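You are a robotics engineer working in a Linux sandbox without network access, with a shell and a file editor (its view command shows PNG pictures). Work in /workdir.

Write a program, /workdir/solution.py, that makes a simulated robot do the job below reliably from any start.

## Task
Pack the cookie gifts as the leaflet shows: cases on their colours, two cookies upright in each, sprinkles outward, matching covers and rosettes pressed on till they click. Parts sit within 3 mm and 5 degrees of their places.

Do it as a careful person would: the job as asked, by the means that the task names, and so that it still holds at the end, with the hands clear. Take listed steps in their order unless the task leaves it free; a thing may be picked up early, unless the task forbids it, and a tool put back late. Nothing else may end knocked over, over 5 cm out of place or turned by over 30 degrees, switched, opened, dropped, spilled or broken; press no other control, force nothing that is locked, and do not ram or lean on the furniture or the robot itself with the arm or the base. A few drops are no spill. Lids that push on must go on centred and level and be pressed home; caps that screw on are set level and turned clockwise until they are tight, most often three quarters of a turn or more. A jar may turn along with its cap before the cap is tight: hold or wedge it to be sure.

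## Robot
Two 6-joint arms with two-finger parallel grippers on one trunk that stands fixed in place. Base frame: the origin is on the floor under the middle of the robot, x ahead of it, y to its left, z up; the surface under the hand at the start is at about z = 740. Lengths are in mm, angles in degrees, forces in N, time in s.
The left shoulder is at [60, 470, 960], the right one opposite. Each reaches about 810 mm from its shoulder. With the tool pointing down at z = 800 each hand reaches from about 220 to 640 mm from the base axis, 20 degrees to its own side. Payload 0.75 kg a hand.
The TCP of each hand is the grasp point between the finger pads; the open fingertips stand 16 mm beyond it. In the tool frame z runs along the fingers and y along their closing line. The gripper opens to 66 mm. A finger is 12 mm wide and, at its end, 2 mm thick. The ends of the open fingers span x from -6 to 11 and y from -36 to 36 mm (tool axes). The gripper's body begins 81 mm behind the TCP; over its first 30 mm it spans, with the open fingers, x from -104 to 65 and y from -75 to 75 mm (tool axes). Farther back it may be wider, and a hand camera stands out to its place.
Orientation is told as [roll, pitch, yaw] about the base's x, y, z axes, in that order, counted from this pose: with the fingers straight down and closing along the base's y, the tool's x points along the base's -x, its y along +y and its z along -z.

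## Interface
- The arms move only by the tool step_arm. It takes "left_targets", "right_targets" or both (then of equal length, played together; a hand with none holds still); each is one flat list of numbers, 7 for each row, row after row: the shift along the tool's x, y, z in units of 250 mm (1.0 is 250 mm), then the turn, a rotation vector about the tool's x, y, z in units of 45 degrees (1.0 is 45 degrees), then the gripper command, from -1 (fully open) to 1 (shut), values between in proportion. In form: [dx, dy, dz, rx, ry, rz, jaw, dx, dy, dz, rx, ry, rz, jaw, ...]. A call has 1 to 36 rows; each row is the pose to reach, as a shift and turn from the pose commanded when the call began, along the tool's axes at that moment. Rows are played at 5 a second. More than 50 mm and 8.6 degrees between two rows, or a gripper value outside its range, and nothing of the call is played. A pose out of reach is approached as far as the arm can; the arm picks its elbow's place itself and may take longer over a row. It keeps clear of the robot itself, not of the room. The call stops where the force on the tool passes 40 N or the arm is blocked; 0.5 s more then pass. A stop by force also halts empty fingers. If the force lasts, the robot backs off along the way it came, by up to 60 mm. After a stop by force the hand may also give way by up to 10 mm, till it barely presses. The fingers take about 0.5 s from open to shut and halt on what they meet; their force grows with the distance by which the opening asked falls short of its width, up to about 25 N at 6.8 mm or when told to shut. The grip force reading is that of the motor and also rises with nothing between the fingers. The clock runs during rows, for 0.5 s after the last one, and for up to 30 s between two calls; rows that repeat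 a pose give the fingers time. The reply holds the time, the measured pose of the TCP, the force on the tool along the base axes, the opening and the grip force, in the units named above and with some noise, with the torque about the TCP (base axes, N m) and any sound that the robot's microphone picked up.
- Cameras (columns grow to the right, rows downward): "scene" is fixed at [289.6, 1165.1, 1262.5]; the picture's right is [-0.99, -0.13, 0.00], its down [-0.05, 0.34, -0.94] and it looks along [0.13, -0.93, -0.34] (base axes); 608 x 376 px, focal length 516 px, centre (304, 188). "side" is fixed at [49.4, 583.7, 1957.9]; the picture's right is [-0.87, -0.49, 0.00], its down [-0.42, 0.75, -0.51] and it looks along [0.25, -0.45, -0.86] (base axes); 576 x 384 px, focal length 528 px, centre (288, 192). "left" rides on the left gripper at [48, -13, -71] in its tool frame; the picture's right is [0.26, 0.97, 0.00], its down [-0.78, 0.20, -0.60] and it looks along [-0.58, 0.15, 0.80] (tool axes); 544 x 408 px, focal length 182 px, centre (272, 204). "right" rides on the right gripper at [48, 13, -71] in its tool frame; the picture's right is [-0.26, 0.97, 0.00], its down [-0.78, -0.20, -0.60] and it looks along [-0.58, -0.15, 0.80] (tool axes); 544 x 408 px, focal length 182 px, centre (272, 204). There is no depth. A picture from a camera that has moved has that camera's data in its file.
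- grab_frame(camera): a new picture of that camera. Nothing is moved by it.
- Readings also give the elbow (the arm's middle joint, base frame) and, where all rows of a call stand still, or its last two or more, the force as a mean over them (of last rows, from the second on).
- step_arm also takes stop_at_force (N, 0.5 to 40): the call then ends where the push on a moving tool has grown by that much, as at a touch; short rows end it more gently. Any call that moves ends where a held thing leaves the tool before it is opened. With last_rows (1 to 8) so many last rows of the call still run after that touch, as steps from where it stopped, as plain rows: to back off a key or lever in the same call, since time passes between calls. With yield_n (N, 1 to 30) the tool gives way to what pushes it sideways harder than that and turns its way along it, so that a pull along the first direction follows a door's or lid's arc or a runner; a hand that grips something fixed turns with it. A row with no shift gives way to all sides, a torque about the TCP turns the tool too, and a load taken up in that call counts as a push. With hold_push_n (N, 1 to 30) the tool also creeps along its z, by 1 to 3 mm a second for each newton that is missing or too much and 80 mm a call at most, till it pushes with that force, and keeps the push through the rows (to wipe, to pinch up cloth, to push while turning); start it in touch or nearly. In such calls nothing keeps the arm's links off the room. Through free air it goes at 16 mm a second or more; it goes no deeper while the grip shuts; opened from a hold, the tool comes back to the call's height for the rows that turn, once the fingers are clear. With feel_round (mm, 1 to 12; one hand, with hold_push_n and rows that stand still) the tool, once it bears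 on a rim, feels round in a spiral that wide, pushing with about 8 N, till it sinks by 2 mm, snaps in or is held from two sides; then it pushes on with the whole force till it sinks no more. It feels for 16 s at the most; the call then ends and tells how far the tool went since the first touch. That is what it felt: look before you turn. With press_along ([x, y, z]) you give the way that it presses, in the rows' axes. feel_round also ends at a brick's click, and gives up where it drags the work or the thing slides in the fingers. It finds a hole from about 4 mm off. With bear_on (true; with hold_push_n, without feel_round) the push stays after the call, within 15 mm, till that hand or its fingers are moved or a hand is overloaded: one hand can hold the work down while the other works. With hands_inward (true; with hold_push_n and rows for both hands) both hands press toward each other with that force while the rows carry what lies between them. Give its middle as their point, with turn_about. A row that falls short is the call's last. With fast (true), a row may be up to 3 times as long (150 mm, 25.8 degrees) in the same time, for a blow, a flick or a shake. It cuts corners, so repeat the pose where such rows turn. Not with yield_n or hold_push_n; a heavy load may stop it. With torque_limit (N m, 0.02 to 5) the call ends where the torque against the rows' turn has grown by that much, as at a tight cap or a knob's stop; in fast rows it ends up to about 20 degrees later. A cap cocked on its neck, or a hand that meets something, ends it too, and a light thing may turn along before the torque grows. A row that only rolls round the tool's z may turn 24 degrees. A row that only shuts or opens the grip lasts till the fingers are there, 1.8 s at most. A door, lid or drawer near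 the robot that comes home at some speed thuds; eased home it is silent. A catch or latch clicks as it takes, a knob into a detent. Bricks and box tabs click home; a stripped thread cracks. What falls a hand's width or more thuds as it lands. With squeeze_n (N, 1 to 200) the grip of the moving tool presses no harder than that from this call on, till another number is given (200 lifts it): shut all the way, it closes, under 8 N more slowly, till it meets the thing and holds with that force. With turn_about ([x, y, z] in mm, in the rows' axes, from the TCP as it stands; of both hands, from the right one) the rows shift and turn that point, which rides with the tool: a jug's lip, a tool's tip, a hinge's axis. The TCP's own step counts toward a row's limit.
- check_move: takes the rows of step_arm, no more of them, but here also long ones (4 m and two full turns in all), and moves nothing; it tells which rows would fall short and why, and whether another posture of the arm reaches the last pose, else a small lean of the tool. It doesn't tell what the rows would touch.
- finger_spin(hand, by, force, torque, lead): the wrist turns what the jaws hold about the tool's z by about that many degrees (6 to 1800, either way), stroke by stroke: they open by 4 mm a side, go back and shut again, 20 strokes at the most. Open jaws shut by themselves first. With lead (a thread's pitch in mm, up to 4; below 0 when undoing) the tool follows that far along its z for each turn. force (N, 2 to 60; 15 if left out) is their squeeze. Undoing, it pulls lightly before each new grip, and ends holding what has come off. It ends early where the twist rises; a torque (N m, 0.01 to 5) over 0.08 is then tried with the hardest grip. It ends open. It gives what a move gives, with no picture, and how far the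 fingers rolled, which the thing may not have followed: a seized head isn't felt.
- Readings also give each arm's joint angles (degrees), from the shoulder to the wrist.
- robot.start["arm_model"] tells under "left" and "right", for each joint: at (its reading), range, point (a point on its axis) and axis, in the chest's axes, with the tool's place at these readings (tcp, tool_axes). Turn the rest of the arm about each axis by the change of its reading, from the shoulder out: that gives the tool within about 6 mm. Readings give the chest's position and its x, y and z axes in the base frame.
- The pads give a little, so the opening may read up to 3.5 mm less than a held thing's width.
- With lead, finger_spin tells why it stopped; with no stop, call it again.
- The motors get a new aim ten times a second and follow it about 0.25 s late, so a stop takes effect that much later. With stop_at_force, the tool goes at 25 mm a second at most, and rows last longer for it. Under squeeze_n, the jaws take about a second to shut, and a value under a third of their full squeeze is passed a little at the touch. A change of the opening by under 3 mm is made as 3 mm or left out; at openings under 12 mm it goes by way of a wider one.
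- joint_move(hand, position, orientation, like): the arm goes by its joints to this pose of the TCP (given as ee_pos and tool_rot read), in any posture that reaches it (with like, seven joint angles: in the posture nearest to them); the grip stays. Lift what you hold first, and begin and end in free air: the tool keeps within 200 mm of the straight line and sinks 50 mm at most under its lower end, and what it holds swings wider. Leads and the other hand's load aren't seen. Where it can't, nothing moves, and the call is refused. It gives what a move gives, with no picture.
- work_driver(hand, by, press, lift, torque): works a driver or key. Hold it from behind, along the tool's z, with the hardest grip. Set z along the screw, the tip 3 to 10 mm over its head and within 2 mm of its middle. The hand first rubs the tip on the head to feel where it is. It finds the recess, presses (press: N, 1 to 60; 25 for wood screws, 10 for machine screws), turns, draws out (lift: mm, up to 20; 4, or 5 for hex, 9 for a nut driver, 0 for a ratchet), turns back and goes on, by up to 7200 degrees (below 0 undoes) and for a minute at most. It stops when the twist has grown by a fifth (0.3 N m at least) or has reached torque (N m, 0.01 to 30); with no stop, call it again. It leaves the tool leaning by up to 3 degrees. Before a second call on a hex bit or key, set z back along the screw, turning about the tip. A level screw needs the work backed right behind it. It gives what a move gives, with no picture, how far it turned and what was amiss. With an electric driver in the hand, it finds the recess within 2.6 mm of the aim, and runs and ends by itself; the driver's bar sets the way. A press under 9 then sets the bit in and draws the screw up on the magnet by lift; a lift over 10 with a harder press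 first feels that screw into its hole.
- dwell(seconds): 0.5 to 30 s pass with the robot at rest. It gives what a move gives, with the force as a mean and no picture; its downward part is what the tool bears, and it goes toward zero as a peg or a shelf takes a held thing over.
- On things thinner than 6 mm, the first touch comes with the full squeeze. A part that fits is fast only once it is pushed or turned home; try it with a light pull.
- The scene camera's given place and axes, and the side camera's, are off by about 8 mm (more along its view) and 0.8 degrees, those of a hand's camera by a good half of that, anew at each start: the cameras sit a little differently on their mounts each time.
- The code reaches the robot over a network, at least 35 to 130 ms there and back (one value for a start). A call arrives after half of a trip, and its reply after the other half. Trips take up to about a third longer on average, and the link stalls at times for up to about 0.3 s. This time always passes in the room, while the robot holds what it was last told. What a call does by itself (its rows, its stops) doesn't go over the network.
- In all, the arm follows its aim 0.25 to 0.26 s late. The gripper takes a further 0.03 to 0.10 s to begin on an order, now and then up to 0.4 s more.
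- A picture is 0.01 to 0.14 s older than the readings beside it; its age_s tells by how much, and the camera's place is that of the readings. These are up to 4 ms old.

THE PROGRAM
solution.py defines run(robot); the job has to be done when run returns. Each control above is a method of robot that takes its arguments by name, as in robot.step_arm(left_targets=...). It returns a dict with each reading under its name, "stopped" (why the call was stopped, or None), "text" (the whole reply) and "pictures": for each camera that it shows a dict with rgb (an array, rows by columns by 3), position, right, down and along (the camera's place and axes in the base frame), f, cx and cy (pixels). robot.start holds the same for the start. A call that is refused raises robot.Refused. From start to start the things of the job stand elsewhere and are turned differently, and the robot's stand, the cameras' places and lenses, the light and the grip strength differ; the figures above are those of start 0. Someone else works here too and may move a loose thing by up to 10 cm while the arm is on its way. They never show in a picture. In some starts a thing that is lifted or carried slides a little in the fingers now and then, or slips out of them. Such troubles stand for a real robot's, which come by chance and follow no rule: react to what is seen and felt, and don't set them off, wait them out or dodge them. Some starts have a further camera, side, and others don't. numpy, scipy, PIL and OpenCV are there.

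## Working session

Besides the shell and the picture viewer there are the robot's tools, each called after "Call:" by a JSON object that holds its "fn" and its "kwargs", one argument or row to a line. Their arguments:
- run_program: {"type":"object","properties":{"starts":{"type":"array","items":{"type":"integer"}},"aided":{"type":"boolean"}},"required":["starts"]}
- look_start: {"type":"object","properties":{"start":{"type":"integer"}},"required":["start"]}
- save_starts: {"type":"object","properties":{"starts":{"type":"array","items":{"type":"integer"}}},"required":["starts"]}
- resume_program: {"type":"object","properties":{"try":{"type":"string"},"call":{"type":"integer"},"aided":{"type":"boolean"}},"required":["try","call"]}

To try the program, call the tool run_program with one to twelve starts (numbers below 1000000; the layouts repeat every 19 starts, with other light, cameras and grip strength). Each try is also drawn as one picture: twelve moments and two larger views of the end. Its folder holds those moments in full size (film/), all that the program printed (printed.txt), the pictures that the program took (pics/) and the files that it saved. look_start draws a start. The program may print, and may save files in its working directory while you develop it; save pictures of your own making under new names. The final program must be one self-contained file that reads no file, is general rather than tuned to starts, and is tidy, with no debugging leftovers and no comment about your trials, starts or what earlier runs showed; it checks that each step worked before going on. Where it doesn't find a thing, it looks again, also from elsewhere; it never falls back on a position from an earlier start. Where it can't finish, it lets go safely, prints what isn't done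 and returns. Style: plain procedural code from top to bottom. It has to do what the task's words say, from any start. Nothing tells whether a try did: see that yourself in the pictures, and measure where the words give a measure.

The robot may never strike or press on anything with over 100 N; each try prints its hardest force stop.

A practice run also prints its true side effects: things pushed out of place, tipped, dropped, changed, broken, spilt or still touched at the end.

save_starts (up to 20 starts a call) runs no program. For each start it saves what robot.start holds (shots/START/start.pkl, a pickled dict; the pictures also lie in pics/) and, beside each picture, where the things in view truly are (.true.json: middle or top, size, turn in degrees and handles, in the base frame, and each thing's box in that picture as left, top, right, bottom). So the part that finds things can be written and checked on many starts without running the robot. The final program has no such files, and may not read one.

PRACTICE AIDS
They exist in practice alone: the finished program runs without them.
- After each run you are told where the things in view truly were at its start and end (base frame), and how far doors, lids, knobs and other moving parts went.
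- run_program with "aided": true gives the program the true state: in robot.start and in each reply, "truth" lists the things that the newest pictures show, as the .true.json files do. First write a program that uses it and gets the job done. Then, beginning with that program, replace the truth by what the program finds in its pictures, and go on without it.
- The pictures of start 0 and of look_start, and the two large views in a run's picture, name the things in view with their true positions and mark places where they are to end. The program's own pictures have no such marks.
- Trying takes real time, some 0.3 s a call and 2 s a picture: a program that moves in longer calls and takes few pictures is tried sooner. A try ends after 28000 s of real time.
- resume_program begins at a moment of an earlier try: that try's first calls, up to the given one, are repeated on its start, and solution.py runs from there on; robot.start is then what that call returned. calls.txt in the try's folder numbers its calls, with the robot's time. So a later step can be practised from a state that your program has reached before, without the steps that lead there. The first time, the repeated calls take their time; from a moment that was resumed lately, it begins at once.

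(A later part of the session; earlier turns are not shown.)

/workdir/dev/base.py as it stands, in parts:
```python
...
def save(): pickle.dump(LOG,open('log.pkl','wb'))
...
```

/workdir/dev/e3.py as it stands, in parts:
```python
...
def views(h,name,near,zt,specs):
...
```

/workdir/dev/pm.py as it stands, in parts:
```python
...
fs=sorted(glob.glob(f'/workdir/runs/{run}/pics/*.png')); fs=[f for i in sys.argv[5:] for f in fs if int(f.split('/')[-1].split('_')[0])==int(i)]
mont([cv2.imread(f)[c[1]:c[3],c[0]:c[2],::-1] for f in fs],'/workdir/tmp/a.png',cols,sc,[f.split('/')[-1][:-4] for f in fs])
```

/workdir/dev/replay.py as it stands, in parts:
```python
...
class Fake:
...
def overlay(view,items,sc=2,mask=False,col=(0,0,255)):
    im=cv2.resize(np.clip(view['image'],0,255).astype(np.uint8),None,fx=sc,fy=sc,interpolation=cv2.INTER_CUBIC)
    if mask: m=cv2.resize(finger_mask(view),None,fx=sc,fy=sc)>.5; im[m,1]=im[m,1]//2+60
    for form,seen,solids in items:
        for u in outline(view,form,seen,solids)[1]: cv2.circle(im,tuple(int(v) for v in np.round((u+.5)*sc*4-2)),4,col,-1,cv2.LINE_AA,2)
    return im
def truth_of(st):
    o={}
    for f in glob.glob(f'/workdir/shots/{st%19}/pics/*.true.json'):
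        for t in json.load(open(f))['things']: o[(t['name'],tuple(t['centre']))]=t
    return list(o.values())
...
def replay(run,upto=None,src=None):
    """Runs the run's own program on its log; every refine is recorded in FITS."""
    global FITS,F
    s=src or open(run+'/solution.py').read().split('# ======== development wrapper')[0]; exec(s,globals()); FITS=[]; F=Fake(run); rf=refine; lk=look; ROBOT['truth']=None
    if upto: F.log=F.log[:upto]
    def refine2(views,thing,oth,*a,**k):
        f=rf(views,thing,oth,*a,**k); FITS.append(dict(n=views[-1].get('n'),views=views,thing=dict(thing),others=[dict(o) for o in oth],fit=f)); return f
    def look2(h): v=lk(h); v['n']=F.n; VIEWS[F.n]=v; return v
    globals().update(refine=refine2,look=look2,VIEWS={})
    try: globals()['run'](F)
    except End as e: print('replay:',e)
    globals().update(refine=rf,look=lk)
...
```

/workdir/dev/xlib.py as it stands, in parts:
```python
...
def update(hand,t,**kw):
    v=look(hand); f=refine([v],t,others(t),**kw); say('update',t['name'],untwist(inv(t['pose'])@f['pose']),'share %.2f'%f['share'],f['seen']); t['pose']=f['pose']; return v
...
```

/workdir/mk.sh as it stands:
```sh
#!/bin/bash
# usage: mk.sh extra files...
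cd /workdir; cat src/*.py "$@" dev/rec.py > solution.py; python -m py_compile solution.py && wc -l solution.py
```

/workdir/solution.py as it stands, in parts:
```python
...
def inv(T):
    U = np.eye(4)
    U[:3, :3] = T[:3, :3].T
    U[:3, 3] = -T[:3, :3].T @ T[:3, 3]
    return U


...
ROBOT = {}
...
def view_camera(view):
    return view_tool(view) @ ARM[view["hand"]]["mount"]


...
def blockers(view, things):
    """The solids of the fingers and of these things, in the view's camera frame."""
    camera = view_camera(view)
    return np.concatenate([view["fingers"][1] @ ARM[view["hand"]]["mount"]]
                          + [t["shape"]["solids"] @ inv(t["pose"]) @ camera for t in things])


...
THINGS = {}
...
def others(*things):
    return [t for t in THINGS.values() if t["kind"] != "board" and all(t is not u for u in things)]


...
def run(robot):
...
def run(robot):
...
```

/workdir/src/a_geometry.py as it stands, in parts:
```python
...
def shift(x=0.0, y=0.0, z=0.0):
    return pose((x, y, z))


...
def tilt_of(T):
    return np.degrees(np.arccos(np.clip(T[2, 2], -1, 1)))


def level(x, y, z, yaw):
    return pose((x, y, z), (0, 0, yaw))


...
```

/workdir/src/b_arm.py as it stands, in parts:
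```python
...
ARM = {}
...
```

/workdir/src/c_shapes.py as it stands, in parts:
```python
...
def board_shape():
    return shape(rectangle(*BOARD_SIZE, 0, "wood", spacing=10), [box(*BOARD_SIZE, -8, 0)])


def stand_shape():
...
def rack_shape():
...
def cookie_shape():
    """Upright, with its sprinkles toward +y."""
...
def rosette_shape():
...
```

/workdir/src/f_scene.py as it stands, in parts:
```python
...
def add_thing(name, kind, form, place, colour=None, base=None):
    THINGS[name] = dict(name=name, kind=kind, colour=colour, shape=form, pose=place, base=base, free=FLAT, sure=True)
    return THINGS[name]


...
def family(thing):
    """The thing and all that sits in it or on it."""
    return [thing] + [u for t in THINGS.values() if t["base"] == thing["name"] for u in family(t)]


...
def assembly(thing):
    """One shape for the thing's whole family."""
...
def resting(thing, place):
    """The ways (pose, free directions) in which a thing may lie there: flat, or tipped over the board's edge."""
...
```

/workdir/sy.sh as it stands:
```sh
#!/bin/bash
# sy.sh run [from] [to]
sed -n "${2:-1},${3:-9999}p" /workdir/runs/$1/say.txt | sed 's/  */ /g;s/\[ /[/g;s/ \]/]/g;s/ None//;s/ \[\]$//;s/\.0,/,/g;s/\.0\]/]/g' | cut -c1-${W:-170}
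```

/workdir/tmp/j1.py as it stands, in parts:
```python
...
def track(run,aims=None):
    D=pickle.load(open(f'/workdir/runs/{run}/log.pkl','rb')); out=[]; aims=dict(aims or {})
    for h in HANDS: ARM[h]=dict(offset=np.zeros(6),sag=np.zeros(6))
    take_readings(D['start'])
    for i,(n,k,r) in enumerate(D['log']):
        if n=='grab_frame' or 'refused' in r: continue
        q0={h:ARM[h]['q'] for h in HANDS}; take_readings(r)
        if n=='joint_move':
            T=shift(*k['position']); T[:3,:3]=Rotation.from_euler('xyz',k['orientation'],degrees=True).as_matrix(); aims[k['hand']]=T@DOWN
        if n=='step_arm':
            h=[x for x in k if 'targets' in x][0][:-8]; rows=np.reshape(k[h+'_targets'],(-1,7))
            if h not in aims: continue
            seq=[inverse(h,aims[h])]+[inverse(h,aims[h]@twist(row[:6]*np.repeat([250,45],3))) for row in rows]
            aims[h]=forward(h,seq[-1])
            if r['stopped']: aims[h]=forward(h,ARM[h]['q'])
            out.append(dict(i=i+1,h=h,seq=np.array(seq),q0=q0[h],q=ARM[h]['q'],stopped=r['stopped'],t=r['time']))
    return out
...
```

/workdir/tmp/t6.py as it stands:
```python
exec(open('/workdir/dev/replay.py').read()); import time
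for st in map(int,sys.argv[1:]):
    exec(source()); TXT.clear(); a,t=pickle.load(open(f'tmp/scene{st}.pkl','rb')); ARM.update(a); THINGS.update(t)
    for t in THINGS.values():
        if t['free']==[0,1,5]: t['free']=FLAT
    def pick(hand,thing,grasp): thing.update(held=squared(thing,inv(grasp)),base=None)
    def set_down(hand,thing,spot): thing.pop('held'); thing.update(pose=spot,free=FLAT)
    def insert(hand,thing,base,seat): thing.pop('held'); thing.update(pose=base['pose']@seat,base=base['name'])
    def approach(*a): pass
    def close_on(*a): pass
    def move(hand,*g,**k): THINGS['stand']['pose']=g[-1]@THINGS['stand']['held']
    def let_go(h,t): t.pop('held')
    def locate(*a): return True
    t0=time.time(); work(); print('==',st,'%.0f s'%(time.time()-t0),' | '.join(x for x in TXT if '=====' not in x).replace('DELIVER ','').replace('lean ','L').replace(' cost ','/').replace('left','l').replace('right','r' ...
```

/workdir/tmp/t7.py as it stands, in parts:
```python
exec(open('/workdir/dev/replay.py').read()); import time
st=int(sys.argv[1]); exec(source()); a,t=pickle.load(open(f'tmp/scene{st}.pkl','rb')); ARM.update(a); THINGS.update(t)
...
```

```bash
cd /workdir && python - <<'EOF'
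s=open('tmp/t6.py').read()
s=s.replace("a,t=pickle.load(open(f'tmp/scene{st}.pkl','rb')); ARM.update(a); THINGS.update(t)","a,t=pickle.load(open(f'tmp/scene0.pkl','rb')); ARM.update(a); synth(st)")
s=s.replace("for st in map","""def synth(st):
    T=truth_of(st); ck=np.array([u['centre'] for u in T if u['name']=='gift cookie']); ys=sorted(set(ck[:,1].round(-1))); xm=(ck[:,0].min()+ck[:,0].max())/2; ys=[ck[:,1].min(),ck[:,1].max()]
    add_thing('board','board',board_shape(),level(xm-30,np.mean(ys),748,0))
    for k,y in enumerate(ys):
        r=add_thing(f'rack {k+1}','rack',rack_shape(),level(xm,y,748,90))
        for slot in(-1,0,1): add_thing(f'cookie {3*k+slot+2}','cookie',cookie_shape(),r['pose']@shift(0,slot*36,5),base=r['name'])
    n=0
    for u in T:
        kind=u['name'].split()[-1]; col=u['name'].split()[0]
        if kind=='cookie': continue
        if kind=='rosette': n+=1; t=add_thing(f'rosette {n}',kind,rosette_shape(),None)
        elif kind=='stand': t=add_thing('stand',kind,stand_shape(),None)
        else: t=add_thing(col+' '+kind,kind,globals()[kind+'_shape'](col),None,col)
        ws=resting(t,level(*u['centre'],u['yaw'])); t['pose'],t['free']=min(ws,key=lambda w:abs(tilt_of(w[0])-u['tilt']))
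for st in map""")
s=s.replace("if '=====' not in x)","if '=====' not in x and ('FETCH' in x or 'SLIDE' in x or 'TROU' in x or 'DELIVER' in x and int(x.split()[-1])>26))")
open('tmp/t6.py','w').write(s)
EOF
(python tmp/t6.py 0 1 2 3 4 5 6 7 8 9 > tmp/o1.txt 2>&1 & python tmp/t6.py 10 11 12 13 14 15 16 17 18 > tmp/o2.txt 2>&1; wait); cat tmp/o1.txt tmp/o2.txt | sed 's/  */ /g;s/\.[0-9]*//g;s/FETCH/F/g' | cut -c1-600
```

```text
== 0 4 s F pink case r L6 [ 415 -380] 27 | F teal case l L0 [340 200] 1 | SLIDE r L10 11 11 | red case r L28/38
== 1 6 s F pink case r L0 [ 340 -220] 78 | F red case l L0 [340 280] 160 | F teal case l L0 [340 420] -175 | SLIDE l L0 20 20 | F ros 2 l L24 [520 460] -42
== 2 8 s F pink case r L0 [ 337 -292] 179 | F teal case l L12 [337 207] 164 | SLIDE r L0 18 18 | F red case r L42 [517 -12] -121 | F pink cover r L0 [ 442 -472] 87 | F red cover r L18 [ 517 -432] -170
== 3 7 s F teal case l L0 [385 270] 111 | SLIDE r L0 16 16 | F red case l L42 [505 -30] -91 | red case r L24/27 | F pink cover r L0 [ 415 -450] -95 | F red cover r L30 [ 520 -410] -117 | F ros 2 l L32 [520 250] -115
== 4 7 s F pink case r L0 [ 490 -260] 89 | F red case l L0 [370 280] 162 | F teal case l L0 [370 380] 34 | SLIDE l L10 19 19 | F red cover r L26 [ 520 -300] 120
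== 5 7 s F teal case r L0 [ 355 -220] -22 | SLIDE r L10 11 11 | F pink case r L30 [520 -60] 17 | F pink cover r L0 [ 445 -420] 179 | F red cover r L26 [ 520 -360] -80 | F ros 3 l L36 [520 380] -160
== 6 4 s SLIDE r L10 11 11 | F teal case l L31 [526 78] 129 | F teal cover r L0 [ 346 -401] 174
== 7 6 s F red case l L0 [444 424] 63 | F pink case r L0 [ 354 -215] -13 | F teal case l L0 [339 284] 0 | SLIDE l L0 17 17
== 8 4 s F red case l L0 [338 218 ] 96 | F teal case r L0 [ 368 -302 ] -152 | SLIDE r L5 11 11
== 9 9 s F red case l L0 [290 210] -178 | F teal case r L0 [ 290 -330] 113 | F pink case r L0 [ 305 -430] -156 | SLIDE r L0 16 16 | F pink cover r L14 [ 380 -470] -178 | F red cover r L14 [ 470 -410] 109
== 10 6 s F pink case r L0 [ 342 -208] -20 | SLIDE l L10 19 19 | F red case r L42 [522 -28] 68 | F red cover r L24 [ 522 -348] -168
== 11 5 s F pink case r L0 [ 350 -210] -97 | SLIDE l L0 21 21 | F ros 3 l L20 [470 450] 160
== 12 7 s F pink case r L0 [ 425 -310] -126 | F teal case l L0 [290 350] -2 | F red case l L0 [320 230] -163 | SLIDE l L0 12 12 | F teal cover r L8 [ 470 -310] 122
== 13 6 s F teal case l L0 [342 205 ] -14 | SLIDE r L10 11 11 | red case l L20/28 | F pink cover r L25 [ 522 -355 ] -177 | F red cover r L24 [ 522 -375 ] 141
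== 14 4 s F red case l L0 [407 406] 75 | F pink case r L0 [ 467 -273] -15 | SLIDE l L0 13 13
== 15 9 s F teal case l L0 [340 200] 0 | SLIDE r L10 11 11 | F red case r L42 [520 -20] 61 | F pink cover r L0 [ 445 -400] 45 | F teal cover r L0 [ 340 -400] 17 | F red cover r L14 [ 520 -360] -102 | F ros 2 l L24 [520 300] -14
== 16 4 s F teal case r L0 [ 346 -334] -167 | SLIDE r L10 11 11 | F teal cover r L24 [ 466 -354] 166
== 17 5 s F red case l L0 [350 212 ] -153 | SLIDE r L10 11 11 | F teal case l L42 [515 -8 ] 118 | teal case l L28/29 | F red cover r L30 [ 515 -348 ] -30
== 18 5 s F teal case l L0 [334 207] 13 | SLIDE l L25 16 16 | F red cover r L0 [ 454 -353] -67
```

```bash
cd /workdir && ./mk.sh
```

```text
1482 solution.py
```

Call:
{"fn": "run_program", "kwargs": {
  "starts": [6,8],
  "aided": true
}}

```text
start 6: the program ran to its end; ended at 360 s after 276 calls; force stops 0; side effects: cg cookie is still touched; picture: runs/014_start6/film.png
truly, at the start (base frame, mm): gift display stand middle [491.0, -22.0, 758.0], turned -89.0 degrees; pink cookie case middle [351.0, -278.0, 760.0], turned 77.0 degrees; gift cookie middle [460.0, 208.0, 780.0], turned -89.0 degrees; gift cookie middle [470.0, -252.0, 780.0], turned -89.0 degrees; red cookie case middle [333.0, 218.0, 760.0], turned 43.0 degrees; gift cookie middle [496.0, 208.0, 780.0], turned -89.0 degrees; gift cookie middle [506.0, -252.0, 780.0], turned -89.0 degrees; teal cookie case middle [594.0, 76.0, 760.0], turned 69.0 degrees; gift cookie middle [532.0, 209.0, 780.0], turned -89.0 degrees; gift cookie middle [542.0, -251.0, 780.0], turned -89.0 degrees; pink striped cover middle [379.0, -374.0, 774.0], turned -82.0 degrees; gold rosette middle [352.0, 318.0, 755.0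], turned 29.0 degrees; red striped cover middle [627.0, -295.0, 774.0], turned 154.0 degrees; gold rosette middle [609.0, 249.0, 755.0], turned -157.0 degrees; teal striped cover middle [349.0, -479.0, 770.0], turned 174.0 degrees; gold rosette middle [626.0, 337.0, 755.0], turned -45.0 degrees
truly, at the end (base frame, mm): gift display stand middle [359.0, -5.0, 758.0], turned -91.0 degrees; pink cookie case middle [361.0, 86.0, 772.0], turned 89.0 degrees; gift cookie middle [347.0, 87.0, 790.0], turned -91.0 degrees; gift cookie middle [342.0, -97.0, 790.0], turned -92.0 degrees; red cookie case middle [360.0, -6.0, 772.0], turned 89.0 degrees; gift cookie middle [256.0, 490.0, 972.0], turned -180.0 degrees; gift cookie middle [505.0, -252.0, 780.0], turned -89.0 degrees; teal cookie case middle [356.0, -98.0, 772.0], turned 88.0 degrees; gift cookie middle [532.0, 209.0, 780.0], turned -89.0 degrees; gift cookie middle [541.0, -251.0, 780.0], turned -89.0 degrees; pink striped cover middle [379.0, -374.0, 774.0], turned -82.0 degrees; gold rosette middle [352.0, 318.0, 755.0], turned 29.0 degrees; red striped cover middle [627.0, -295.0, 774.0], turned 154.0 degrees; gold rosette middle [609.0, 249.0, 755.0], turned -157.0 degrees; teal striped cover middle [350.0, -479.0, 770.0], turned 174.0 degrees; gold rosette middle [626.0, 337.0, 755.0], turned -45.0 degrees
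1 the pink case has moved
1 the pink case has moved
6 the red case is not where it was

start 8: the program ran to its end; ended at 246 s after 178 calls; force stops 0; side effects: cg case teal is still touched; picture: runs/014_start8/film.png
truly, at the start (base frame, mm): gift display stand middle [483.0, -22.0, 758.0], turned -91.0 degrees; pink cookie case middle [318.0, -219.0, 760.0], turned -134.0 degrees; gift cookie middle [460.0, 208.0, 780.0], turned -91.0 degrees; gift cookie middle [455.0, -252.0, 780.0], turned -91.0 degrees; red cookie case middle [345.0, 141.0, 760.0], turned 96.0 degrees; gift cookie middle [496.0, 208.0, 780.0], turned -91.0 degrees; gift cookie middle [491.0, -252.0, 780.0], turned -91.0 degrees; teal cookie case middle [389.0, -31.0, 760.0], turned 178.0 degrees; gift cookie middle [532.0, 208.0, 780.0], turned -91.0 degrees; gift cookie middle [527.0, -252.0, 780.0], turned -91.0 degrees; pink striped cover middle [462.0, -448.0, 774.0], turned 104.0 degrees; gold rosette middle [327.0, 312.0, 755.0], turned 22.0 degrees; red striped cover middle [598.0, -325.0, 774.0], turned -75.0 degrees; gold rosette middle [549.0, 299.0, 755.0], turned -161.0 degrees; teal striped cover middle [595.0, -421.0, 774.0], turned 73.0 degrees; gold rosette middle [619.0, 266.0, 755.0], turned 121.0 degrees
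truly, at the end (base frame, mm): gift display stand middle [351.0, -3.0, 758.0], turned -92.0 degrees; pink cookie case middle [355.0, 90.0, 772.0], turned 88.0 degrees; gift cookie middle [460.0, 208.0, 780.0], turned -91.0 degrees; gift cookie middle [455.0, -252.0, 780.0], turned -91.0 degrees; red cookie case middle [341.0, 222.0, 760.0], turned 96.0 degrees; gift cookie middle [496.0, 208.0, 780.0], turned -91.0 degrees; gift cookie middle [491.0, -252.0, 780.0], turned -91.0 degrees; teal cookie case middle [259.0, -490.0, 984.0], turned 0.0 degrees; gift cookie middle [532.0, 208.0, 780.0], turned -91.0 degrees; gift cookie middle [527.0, -252.0, 780.0], turned -91.0 degrees; pink striped cover middle [462.0, -448.0, 774.0], turned 104.0 degrees; gold rosette middle [327.0, 312.0, 755.0], turned 22.0 degrees; red striped cover middle [598.0, -325.0, 774.0], turned -75.0 degrees; gold rosette middle [549.0, 299.0, 755.0], turned -161.0 degrees; teal striped cover middle [595.0, -421.0, 774.0], turned 73.0 degrees; gold rosette middle [619.0, 266.0, 755.0], turned 121.0 degrees
2 the teal case does not go into its place
```

```bash
cd /workdir; ./sy.sh 014_start8 17; echo; ./sy.sh 014_start6 17 | tail -n 150 | head -n 45
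```

```text
[36] fit red case [-0.1 0. 0.1 0. 0. 0.2] share 0.97 col 0.63 n 213 
[38] at grasp [0.19 -0.28 0.52]
[39] closed 47.6 31.6
[41] held [0.4 -0.1 -2.5 0.6 0.5 -0.1] share 0.82 col 0.57 n 193 w 47.6
[43] held [0. 0.1 -0.1 0.2 0.1 -0.] share 0.82 col 0.58 n 194 w 47.6
[47] fit red case [0.8 -0.1 -1.3 0. 0. -0.1] share 0.89 col 0.78 n 213 
[47] ROUTE 11 ['teal case']
[47] FETCH teal case right lean 0 [365.89 -302.14] 58
[51] fit teal case [0.5 0.9 -0.7 0. 0. -0.1] share 0.93 col 0.85 n 213 
[53] fit teal case [0.1 0.2 0. 0. 0. -0.] share 0.98 col 0.84 n 213 
[56] at grasp [-0.25 0.24 -2.97]
[57] closed 48.4 33.2
[59] held [0.7 0. -1.1 0.6 -1.1 0.1] share 0.90 col 0.84 n 194 w 48.4
[61] held [-0.1 0.3 0.1 0.5 0.3 0.] share 0.94 col 0.77 n 194 w 48.4
[65] fit teal case [-0. -0.2 0.9 0. 0. -0.1] share 0.96 col 0.84 n 213 
[65] ROUTE 11
[65] SLIDE right lean 5 11 11
[68] fit stand [-1. 1. -1. 0. 0. -0.2] share 0.83 col 0.99 n 333 
[70] fit stand [-0. 0.1 0.3 0. 0. -0.] share 0.75 col 0.99 n 291 
[72] at grasp [-0.69 0.25 -0.46]
[73] closed 19.2 32.2
[77] fit stand [-0.4 -0.5 0.7 0. 0. -0.3] share 0.82 col 0.99 n 339 
[77] ===== 1 put_case pink
[77] DELIVER pink case right lean 20 cost 26
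[80] fit pink case [0.8 -0.2 -0.4 0. 0. -0.1] share 0.87 col 0.98 n 198 
[82] fit pink case [0.1 -0. -0.1 0. 0. 0.] share 0.96 col 0.83 n 198 
[84] at grasp [-0.21 0.18 -0.33]
[85] closed 48.4 32.9
[87] held [-0. 0.3 -0.9 1.1 -1.3 0.] share 0.91 col 0.76 n 178 w 48.4
[89] held [0.1 0.2 0.1 0.7 0.4 0.2] share 0.91 col 0.76 n 168 w 48.4
[89] fit stand [0. -0.8 1.2 0. 0. 0.1] share 0.83 col 0.95 n 261 
[89] OFF [2.4 -0.5 35.1 0.6 -0.4 0.4]
[89] true [-89.1 -0.1 50.] yaw 0.0 tilt 2
[95] held [-0.1 0.1 -0. 0.4 0.4 -0.1] share 0.89 col 0.75 n 168 w 48.4
[95] fit stand [-0.3 -0. -0.4 0. 0. -0.1] share 0.75 col 0.89 n 267 
[95] OFF [-1.1 0.7 13. 0.8 0.4 -0.1]
[95] true [-92.1 0.8 28.] yaw 0.0 tilt 3
[101] held [-0.1 0.1 0. 0.2 0.2 -0.] share 0.87 col 0.70 n 168 w 48.4
[101] fit stand [0.2 0.1 0. 0. 0. -0.1] share 0.74 col 0.87 n 269 
[101] OFF [-2.1 -0.4 14.5 0.8 0.5 0.2]
[101] true [-93. -0.2 29.] yaw 0.0 tilt 3
[107] held [-0.1 0.1 0.1 0.2 0.2 -0.1] share 0.86 col 0.66 n 168 w 48.4
[107] fit stand [-0. -0.1 0.1 0. 0. 0.1] share 0.73 col 0.89 n 269 
[107] OFF [-0.5 0. 13.7 0.1 -0.1 -0.4]
[107] true [-92. -0.2 29.] yaw 0.0 tilt 4
[109] held [-0. 0.1 0. 0.1 0. 0.] share 0.88 col 0.70 n 168 w 48.4
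[109] fit stand [3.1 -0.5 -2.3 0. 0. -0.3] share 0.76 col 0.89 n 241 
[109] OFF [-4. 1.2 3. 0.5 -0.2 -0.2]
[109] true [-92.1 0.8 16.] yaw 0.0 tilt 3
[112] fit stand [-3.1 0.7 2.2 0. 0. 0.3] share 0.80 col 0.99 n 330 
[112] PLACED pink case [-0.6 0.5 0. 0.9 -0.5 -0.3] share 0.86 col 0.91 n 213
[112] true [-92.1 0.8 14.] yaw 0.0 tilt 0
[112] ===== 2 put_case teal
[112] DELIVER teal case right lean 0 cost 0
[115] fit teal case [0.1 0.8 -0.3 0. 0. -0.1] share 0.93 col 0.84 n 213 
[117] fit teal case [0.2 -0.2 0.5 0. 0. -0.1] share 0.94 col 0.84 n 213 
[119] at grasp [0.08 0.64 -0.72]
[120] closed 48.4 32.8
[122] held [-1.1 0.2 -1.2 -0.3 1.1 -0.1] share 0.85 col 0.80 n 195 w 48.4
[124] held [0.3 0.1 -0.5 -0. -0.8 0.] share 0.83 col 0.79 n 195 w 48.4
[124] fit stand [-0.2 0.1 -3.2 0. 0. 0.1] share 0.79 col 0.94 n 78 
[124] OFF [0.2 0.6 42.4 0.1 -0.5 -0.1]
[124] true [91. 0.2 55.] yaw 0.0 tilt 1
[130] held [-0.1 -0.2 0.4 -0.5 0.4 0.1] share 0.92 col 0.78 n 194 w 48.4
[130] fit stand [-0.3 -0.1 0.6 0. 0. -0.] share 0.80 col 0.94 n 74 
[130] OFF [1.6 -0.7 12.5 -0.9 -0.3 0.4]
[130] true [90. 1.1 25.] yaw 0.0 tilt 1
[133] held [0.1 -0.1 0.1 -0.3 -0.2 0.] share 0.89 col 0.76 n 194 w 48.4
[133] fit stand [-0. 0.1 0.1 0. 0. -0.1] share 0.82 col 0.94 n 73 
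[133] OFF [0.6 -0.2 13. -0.7 0.1 0.1]
[133] true [91. 0.2 25.] yaw 0.0 tilt 1
[135] held [0.8 0.1 0.3 0. -4.7 -0.3] share 0.96 col 0.82 n 185 w 48.4
[135] fit stand [-0.3 -0.6 1.8 0. 0. 0.2] share 0.76 col 0.94 n 72 
[135] OFF [4. -1.5 3.7 -0.7 -5.2 -0.9]
[135] true [88. 2.1 18.] yaw -1.0 tilt 7
[140] held [0.4 0. -0.1 -0. -0.8 -0.1] share 0.87 col 0.72 n 195 w 48.4
[140] fit stand [-1.1 0. 0.2 0. 0. -0.] share 0.61 col 0.94 n 85 
[140] OFF [0.5 0.1 12.5 -0.4 -0.7 -0.3]
[140] true [89.1 0.1 27.] yaw 0.0 tilt 2
[142] held [-0.1 0. -0. -0. -0.1 -0.] share 0.91 col 0.77 n 185 w 48.4
[142] fit stand [-0. 0.2 0.1 0. 0. 0.1] share 0.75 col 0.94 n 73 
[142] OFF [3.1 -2.3 6.3 -0.7 -0.7 -0.8]
[142] true [86.9 3. 21.] yaw -1.0 tilt 2
[149] held [0.3 -0.1 0.1 -0.3 -0.5 -0.] share 0.87 col 0.76 n 195 w 48.4
[149] fit stand [0.1 -0.1 -0.4 0. 0. 0.] share 0.65 col 0.94 n 85 
[149] OFF [0.9 0.1 16.1 -0.5 -0.5 0.1]
[149] true [89.1 0.1 30.] yaw 0.0 tilt 1
[155] held [-0. -0. 0. -0.1 0. 0.] share 0.84 col 0.79 n 195 w 48.4
[155] fit stand [-0.1 -0.3 0.5 0. 0. 0.1] share 0.64 col 0.94 n 84 
[155] OFF [1.1 -0.1 10.9 -0.5 -0.2 -0.]
[155] true [89.1 0.1 25.] yaw 0.0 tilt 1
[158] held [0. -0. -0. -0. -0.1 -0.] share 0.85 col 0.73 n 195 w 48.4
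[158] fit stand [-0.1 0.2 -0.6 0. 0. 0.] share 0.60 col 0.94 n 84 
[158] OFF [0.6 0.3 14.4 -0.2 0.2 -0.1]
[158] true [89.1 0.1 28.] yaw 0.0 tilt 1
[160] held [0.4 0.2 0.2 0.4 -2.9 -0.1] share 0.93 col 0.75 n 185 w 48.4
[160] fit stand [-0.2 -0.1 0.1 0. 0. 0.1] share 0.77 col 0.94 n 74 
[160] OFF [3.3 -1.2 5.3 -0.3 -3.4 -0.6]
[160] true [87. 2. 19.] yaw 0.0 tilt 4
[167] held [0.3 -0.1 0.1 -0.3 -0.4 -0.1] share 0.88 col 0.72 n 195 w 48.4
[167] fit stand [0.6 0.1 0.2 0. 0. -0.2] share 0.69 col 0.94 n 83 
[167] OFF [2.3 -0.4 12.9 -0.6 -0.6 0.1]
[167] true [88. 1.1 27.] yaw 0.0 tilt 2
[170] held [0.1 -0. 0. -0.1 -0.1 -0.] share 0.87 col 0.75 n 195 w 48.4
[170] fit stand [-0.3 -0.2 0.1 0. 0. 0.] share 0.56 col 0.94 n 82 
[170] OFF [0.7 0.2 13.8 -0.4 0.1 0.]
[170] true [89.1 0.1 28.] yaw 0.0 tilt 1
[173] held [-0. 0. -0. 0. -0. 0.] share 0.86 col 0.70 n 195 w 48.4
[173] fit stand [-0.1 1.1 -1.1 0. 0. -0.5] share 0.63 col 0.94 n 84 
[173] OFF [0.5 0.7 15.1 -0.2 0.3 0.6]
[173] true [89.1 0.1 28.] yaw 0.0 tilt 1
[175] held [2.1 0.2 0.1 0.6 -2. -0.2] share 0.68 col 0.68 n 185 w 48.4
[175] fit stand [0.2 -0.1 -0. 0. 0. 0.2] share 0.72 col 0.94 n 69 
[175] OFF [3.7 0.2 4.6 0.2 -1.8 -0.6]
[175] true [88. 1.1 18.] yaw -1.0 tilt 7
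[176] TROUBLE the teal case does not go into its place

[127] true [93. -1.4 53.] yaw -1.0 tilt 2
[132] held [0. -0. 0. -0.1 -0. 0.2] share 0.54 col 0.74 n 196 w 48.5
[132] fit stand [-0.1 -0.3 0.2 0. 0. 0.1] share 0.97 col 0.90 n 35 
[132] OFF [1.4 0.3 13.5 -0. -0.2 0.1]
[132] true [92. -1.4 27.] yaw -1.0 tilt 3
[138] held [0.6 -0.1 0. -0.2 1. 0.1] share 0.62 col 0.75 n 196 w 48.5
[138] fit stand [0.1 -0. 0.1 0. 0. 0.1] share 0.90 col 0.90 n 40 
[138] OFF [2.6 -0.5 12.7 -0.4 0.8 0.1]
[138] true [92. -0.4 26.] yaw -1.0 tilt 3
[142] held [-0.6 0. -0.4 -0. 0.3 0.2] share 0.53 col 0.75 n 196 w 48.5
[142] fit stand [-0.2 0.1 0. 0. 0. -0.] share 0.92 col 0.88 n 38 
[142] OFF [0.7 0.2 13.1 0. 0.5 0.3]
[142] true [93. -1.4 27.] yaw -1.0 tilt 4
[144] held [-0.3 0.1 -0.2 0.1 0.2 0.] share 0.57 col 0.72 n 185 w 48.5
[144] fit stand [0.1 0.3 -0.2 0. 0. -0.] share 0.93 col 0.88 n 42 
[144] OFF [0.2 0. 2.7 -0.1 0.4 -0.4]
[144] true [93. -0.4 16.] yaw -1.0 tilt 4
[147] fit stand [0.2 -0. 0. 0. 0. -0.1] share 0.82 col 0.95 n 100 
[147] PLACED teal case [-0. 0.3 1.7 0. -0.4 -1.] share 0.98 col 0.84 n 202
[147] true [92. -0.4 14.] yaw -1.0 tilt 0
[147] ===== 3 put_case red
[147] DELIVER red case left lean 0 cost 2
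[150] fit red case [-0.5 0.2 -1. 0. 0. 0.2] share 0.98 col 0.81 n 199 
[152] fit red case [0.3 -0.2 -0.2 0. 0. 0.] share 0.98 col 0.77 n 203 
[154] at grasp [0.1 0.54 1.58]
[155] closed 48.3 31.3
[157] held [0.3 0.7 -1.5 -0.2 -0.2 0.1] share 0.83 col 0.69 n 194 w 48.3
[159] held [-0. 0. 0. 0.1 0.1 -0.1] share 0.84 col 0.80 n 194 w 48.3
[159] fit stand [0.8 0.3 2. 0. 0. 0.2] share 0.72 col 0.77 n 250 
[159] OFF [0.2 -0. 38.5 0.2 0.1 -0.4]
[159] true [-0. 0. 54.] yaw -1.0 tilt 0
[163] held [0.8 -0.5 0.8 -1.2 -1.7 -0.2] share 0.93 col 0.80 n 180 w 48.3
[163] fit stand [-0.7 -0.2 -0.5 0. 0. -0.] share 0.77 col 0.76 n 303 
[163] OFF [-0.4 -2.3 13.8 -1.3 -1.7 -0.2]
[163] true [1. 2. 29.] yaw 0.0 tilt 0
[166] held [-0.1 -0.3 0.1 -0.7 0.3 -0.1] share 0.92 col 0.81 n 180 w 48.3
[166] fit stand [-0.7 -0. -0.6 0. 0. 0.2] share 0.72 col 0.75 n 285 
[166] OFF [-1.8 -0.9 13.4 -0.3 0.6 -0.3]
[166] true [1. 1. 27.] yaw 0.0 tilt 3
[172] held [-0.1 -0.1 0. -0.4 0.2 0.1] share 0.89 col 0.81 n 180 w 48.3
[172] fit stand [-0.4 0.1 -0.4 0. 0. 0.] share 0.76 col 0.74 n 284 
[172] OFF [-1.2 -0.6 14.6 -0.4 0.2 0.]
[172] true [-0. 1. 28.] yaw 0.0 tilt 3
[174] held [-0. -0. 0.1 -0.2 0.1 0.1] share 0.88 col 0.81 n 180 w 48.3
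[174] fit stand [1.1 0.7 1. 0. 0. 0.3] share 0.73 col 0.77 n 286 
```

```bash
cd /workdir && cat > dev/sf.py <<'EOF'
# python dev/sf.py RUN scale x0,y0,x1,y1 cols ids...
exec(open('/workdir/dev/replay.py').read())
_a=sys.argv[1:]; _ids=[int(x) for x in _a[4:]]; _run='/workdir/runs/'+_a[0]
_s=open(_run+'/solution.py').read().split('# ======== development wrapper')[0]
exec(_s,globals()); _bf=best_fit; BEST=[]; VIEWS={}; _lk=look; F=Fake(_run); F.log=F.log[:max(_ids)-F.base+1]; ROBOT['truth']=None
def best_fit(views,thing,starts,**k):
    f=_bf(views,thing,starts,**k)
    if len(views)==1 and views[0].get('n') in _ids and 'pose' in f: v=views[0]; BEST.append((v['n'],assembly(thing),inv(view_camera(v))@f['pose'],blockers(v,others(*family(thing)))))
    return f
def look(h): v=_lk(h); v['n']=F.n+F.base; VIEWS[v['n']]=v; return v
try: run(F)
except End as e: pass
_sc=float(_a[1]); _c=[int(int(x)*_sc) for x in _a[2].split(',')]; _o=[]
for n in _ids:
    im=overlay(VIEWS[n],[b[1:] for b in BEST if b[0]==n],_sc)[_c[1]:_c[3],_c[0]:_c[2]].copy(); cv2.putText(im,str(n),(4,16),0,.6,(255,255,0),2); _o.append(im)
_k=int(_a[3]); _o+=[_o[0]*0]*(-len(_o)%_k); Image.fromarray(np.vstack([np.hstack(_o[i:i+_k]) for i in range(0,len(_o),_k)])).save('/workdir/tmp/a.png')
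EOF
time python dev/sf.py 014_start8 2.2 100,0,420,250 2 107 133 135 140
```

```text
real	0m18.068s
user	0m23.648s
sys	0m1.185s
```

View /workdir/tmp/a.png

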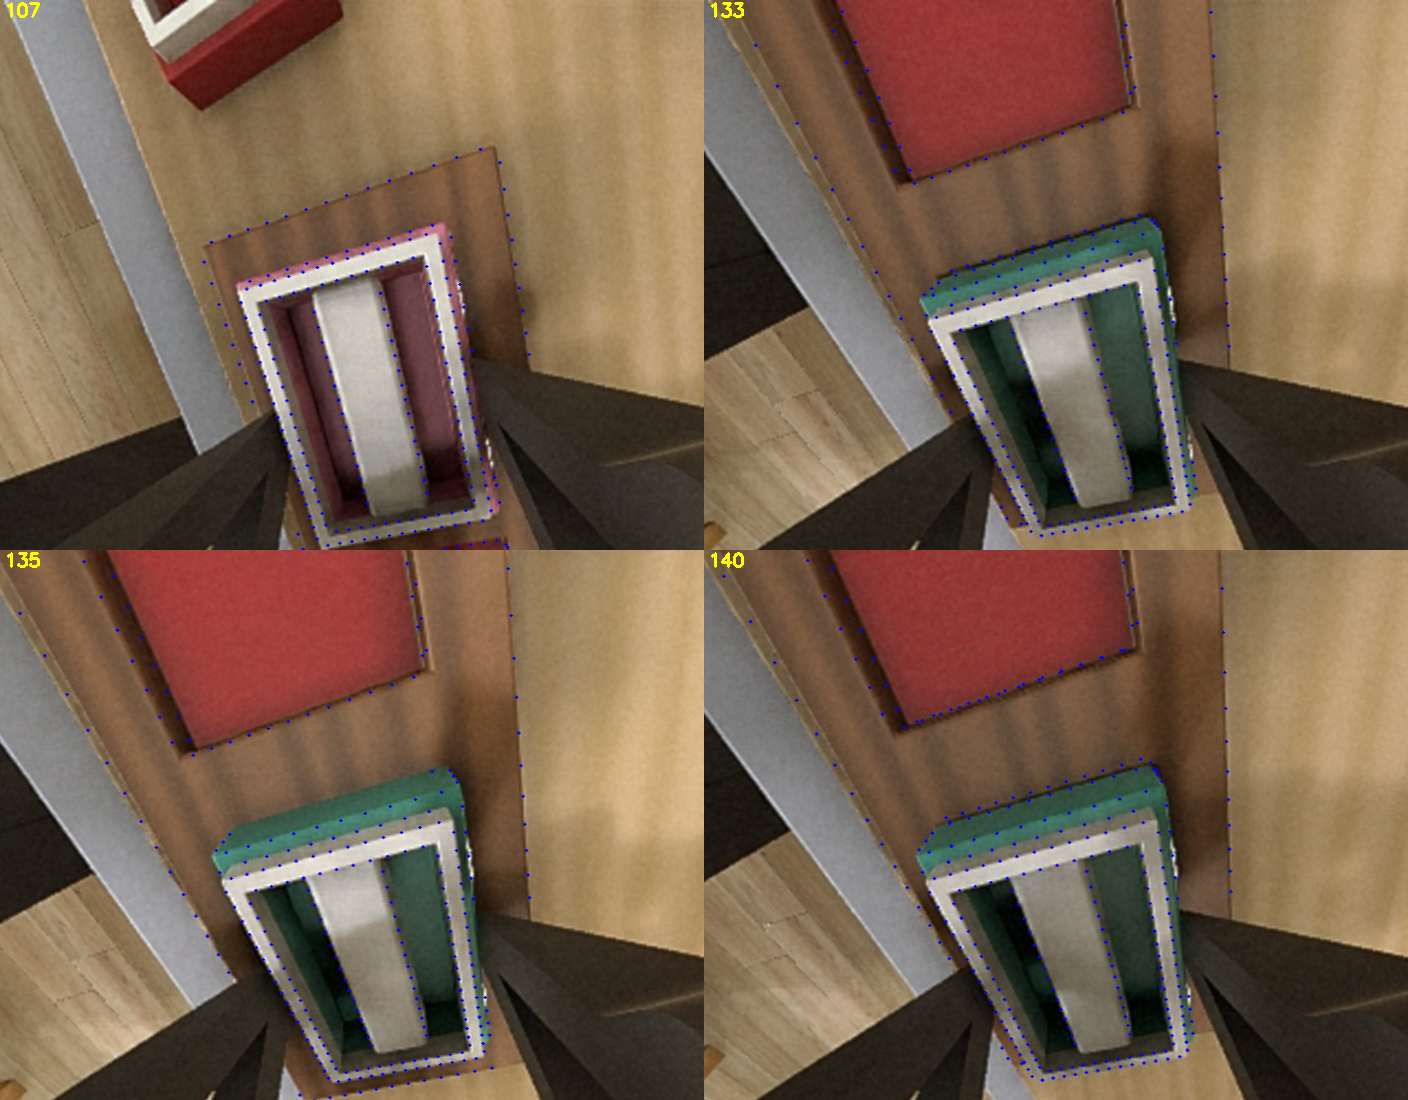

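```bash
cd /workdir && cat dev/pm.py; python dev/pm.py 014_start8 2 3 130,0,370,200 70 77 2>&1 | tail -1; cp tmp/a.png tmp/b.png; python dev/sf.py 014_start8 4 180,80,350,250 2 133 89
```

```text
# pm.py run out cols scale crop ids...
import sys,glob,cv2
sys.path.insert(0,'/workdir/dev'); from mont import mont
run,cols,sc=sys.argv[1],int(sys.argv[2]),float(sys.argv[3]); c=[int(x) for x in sys.argv[4].split(',')]
fs=sorted(glob.glob(f'/workdir/runs/{run}/pics/*.png')); fs=[f for i in sys.argv[5:] for f in fs if int(f.split('/')[-1].split('_')[0])==int(i)]
mont([cv2.imread(f)[c[1]:c[3],c[0]:c[2],::-1] for f in fs],'/workdir/tmp/a.png',cols,sc,[f.split('/')[-1][:-4] for f in fs])
```

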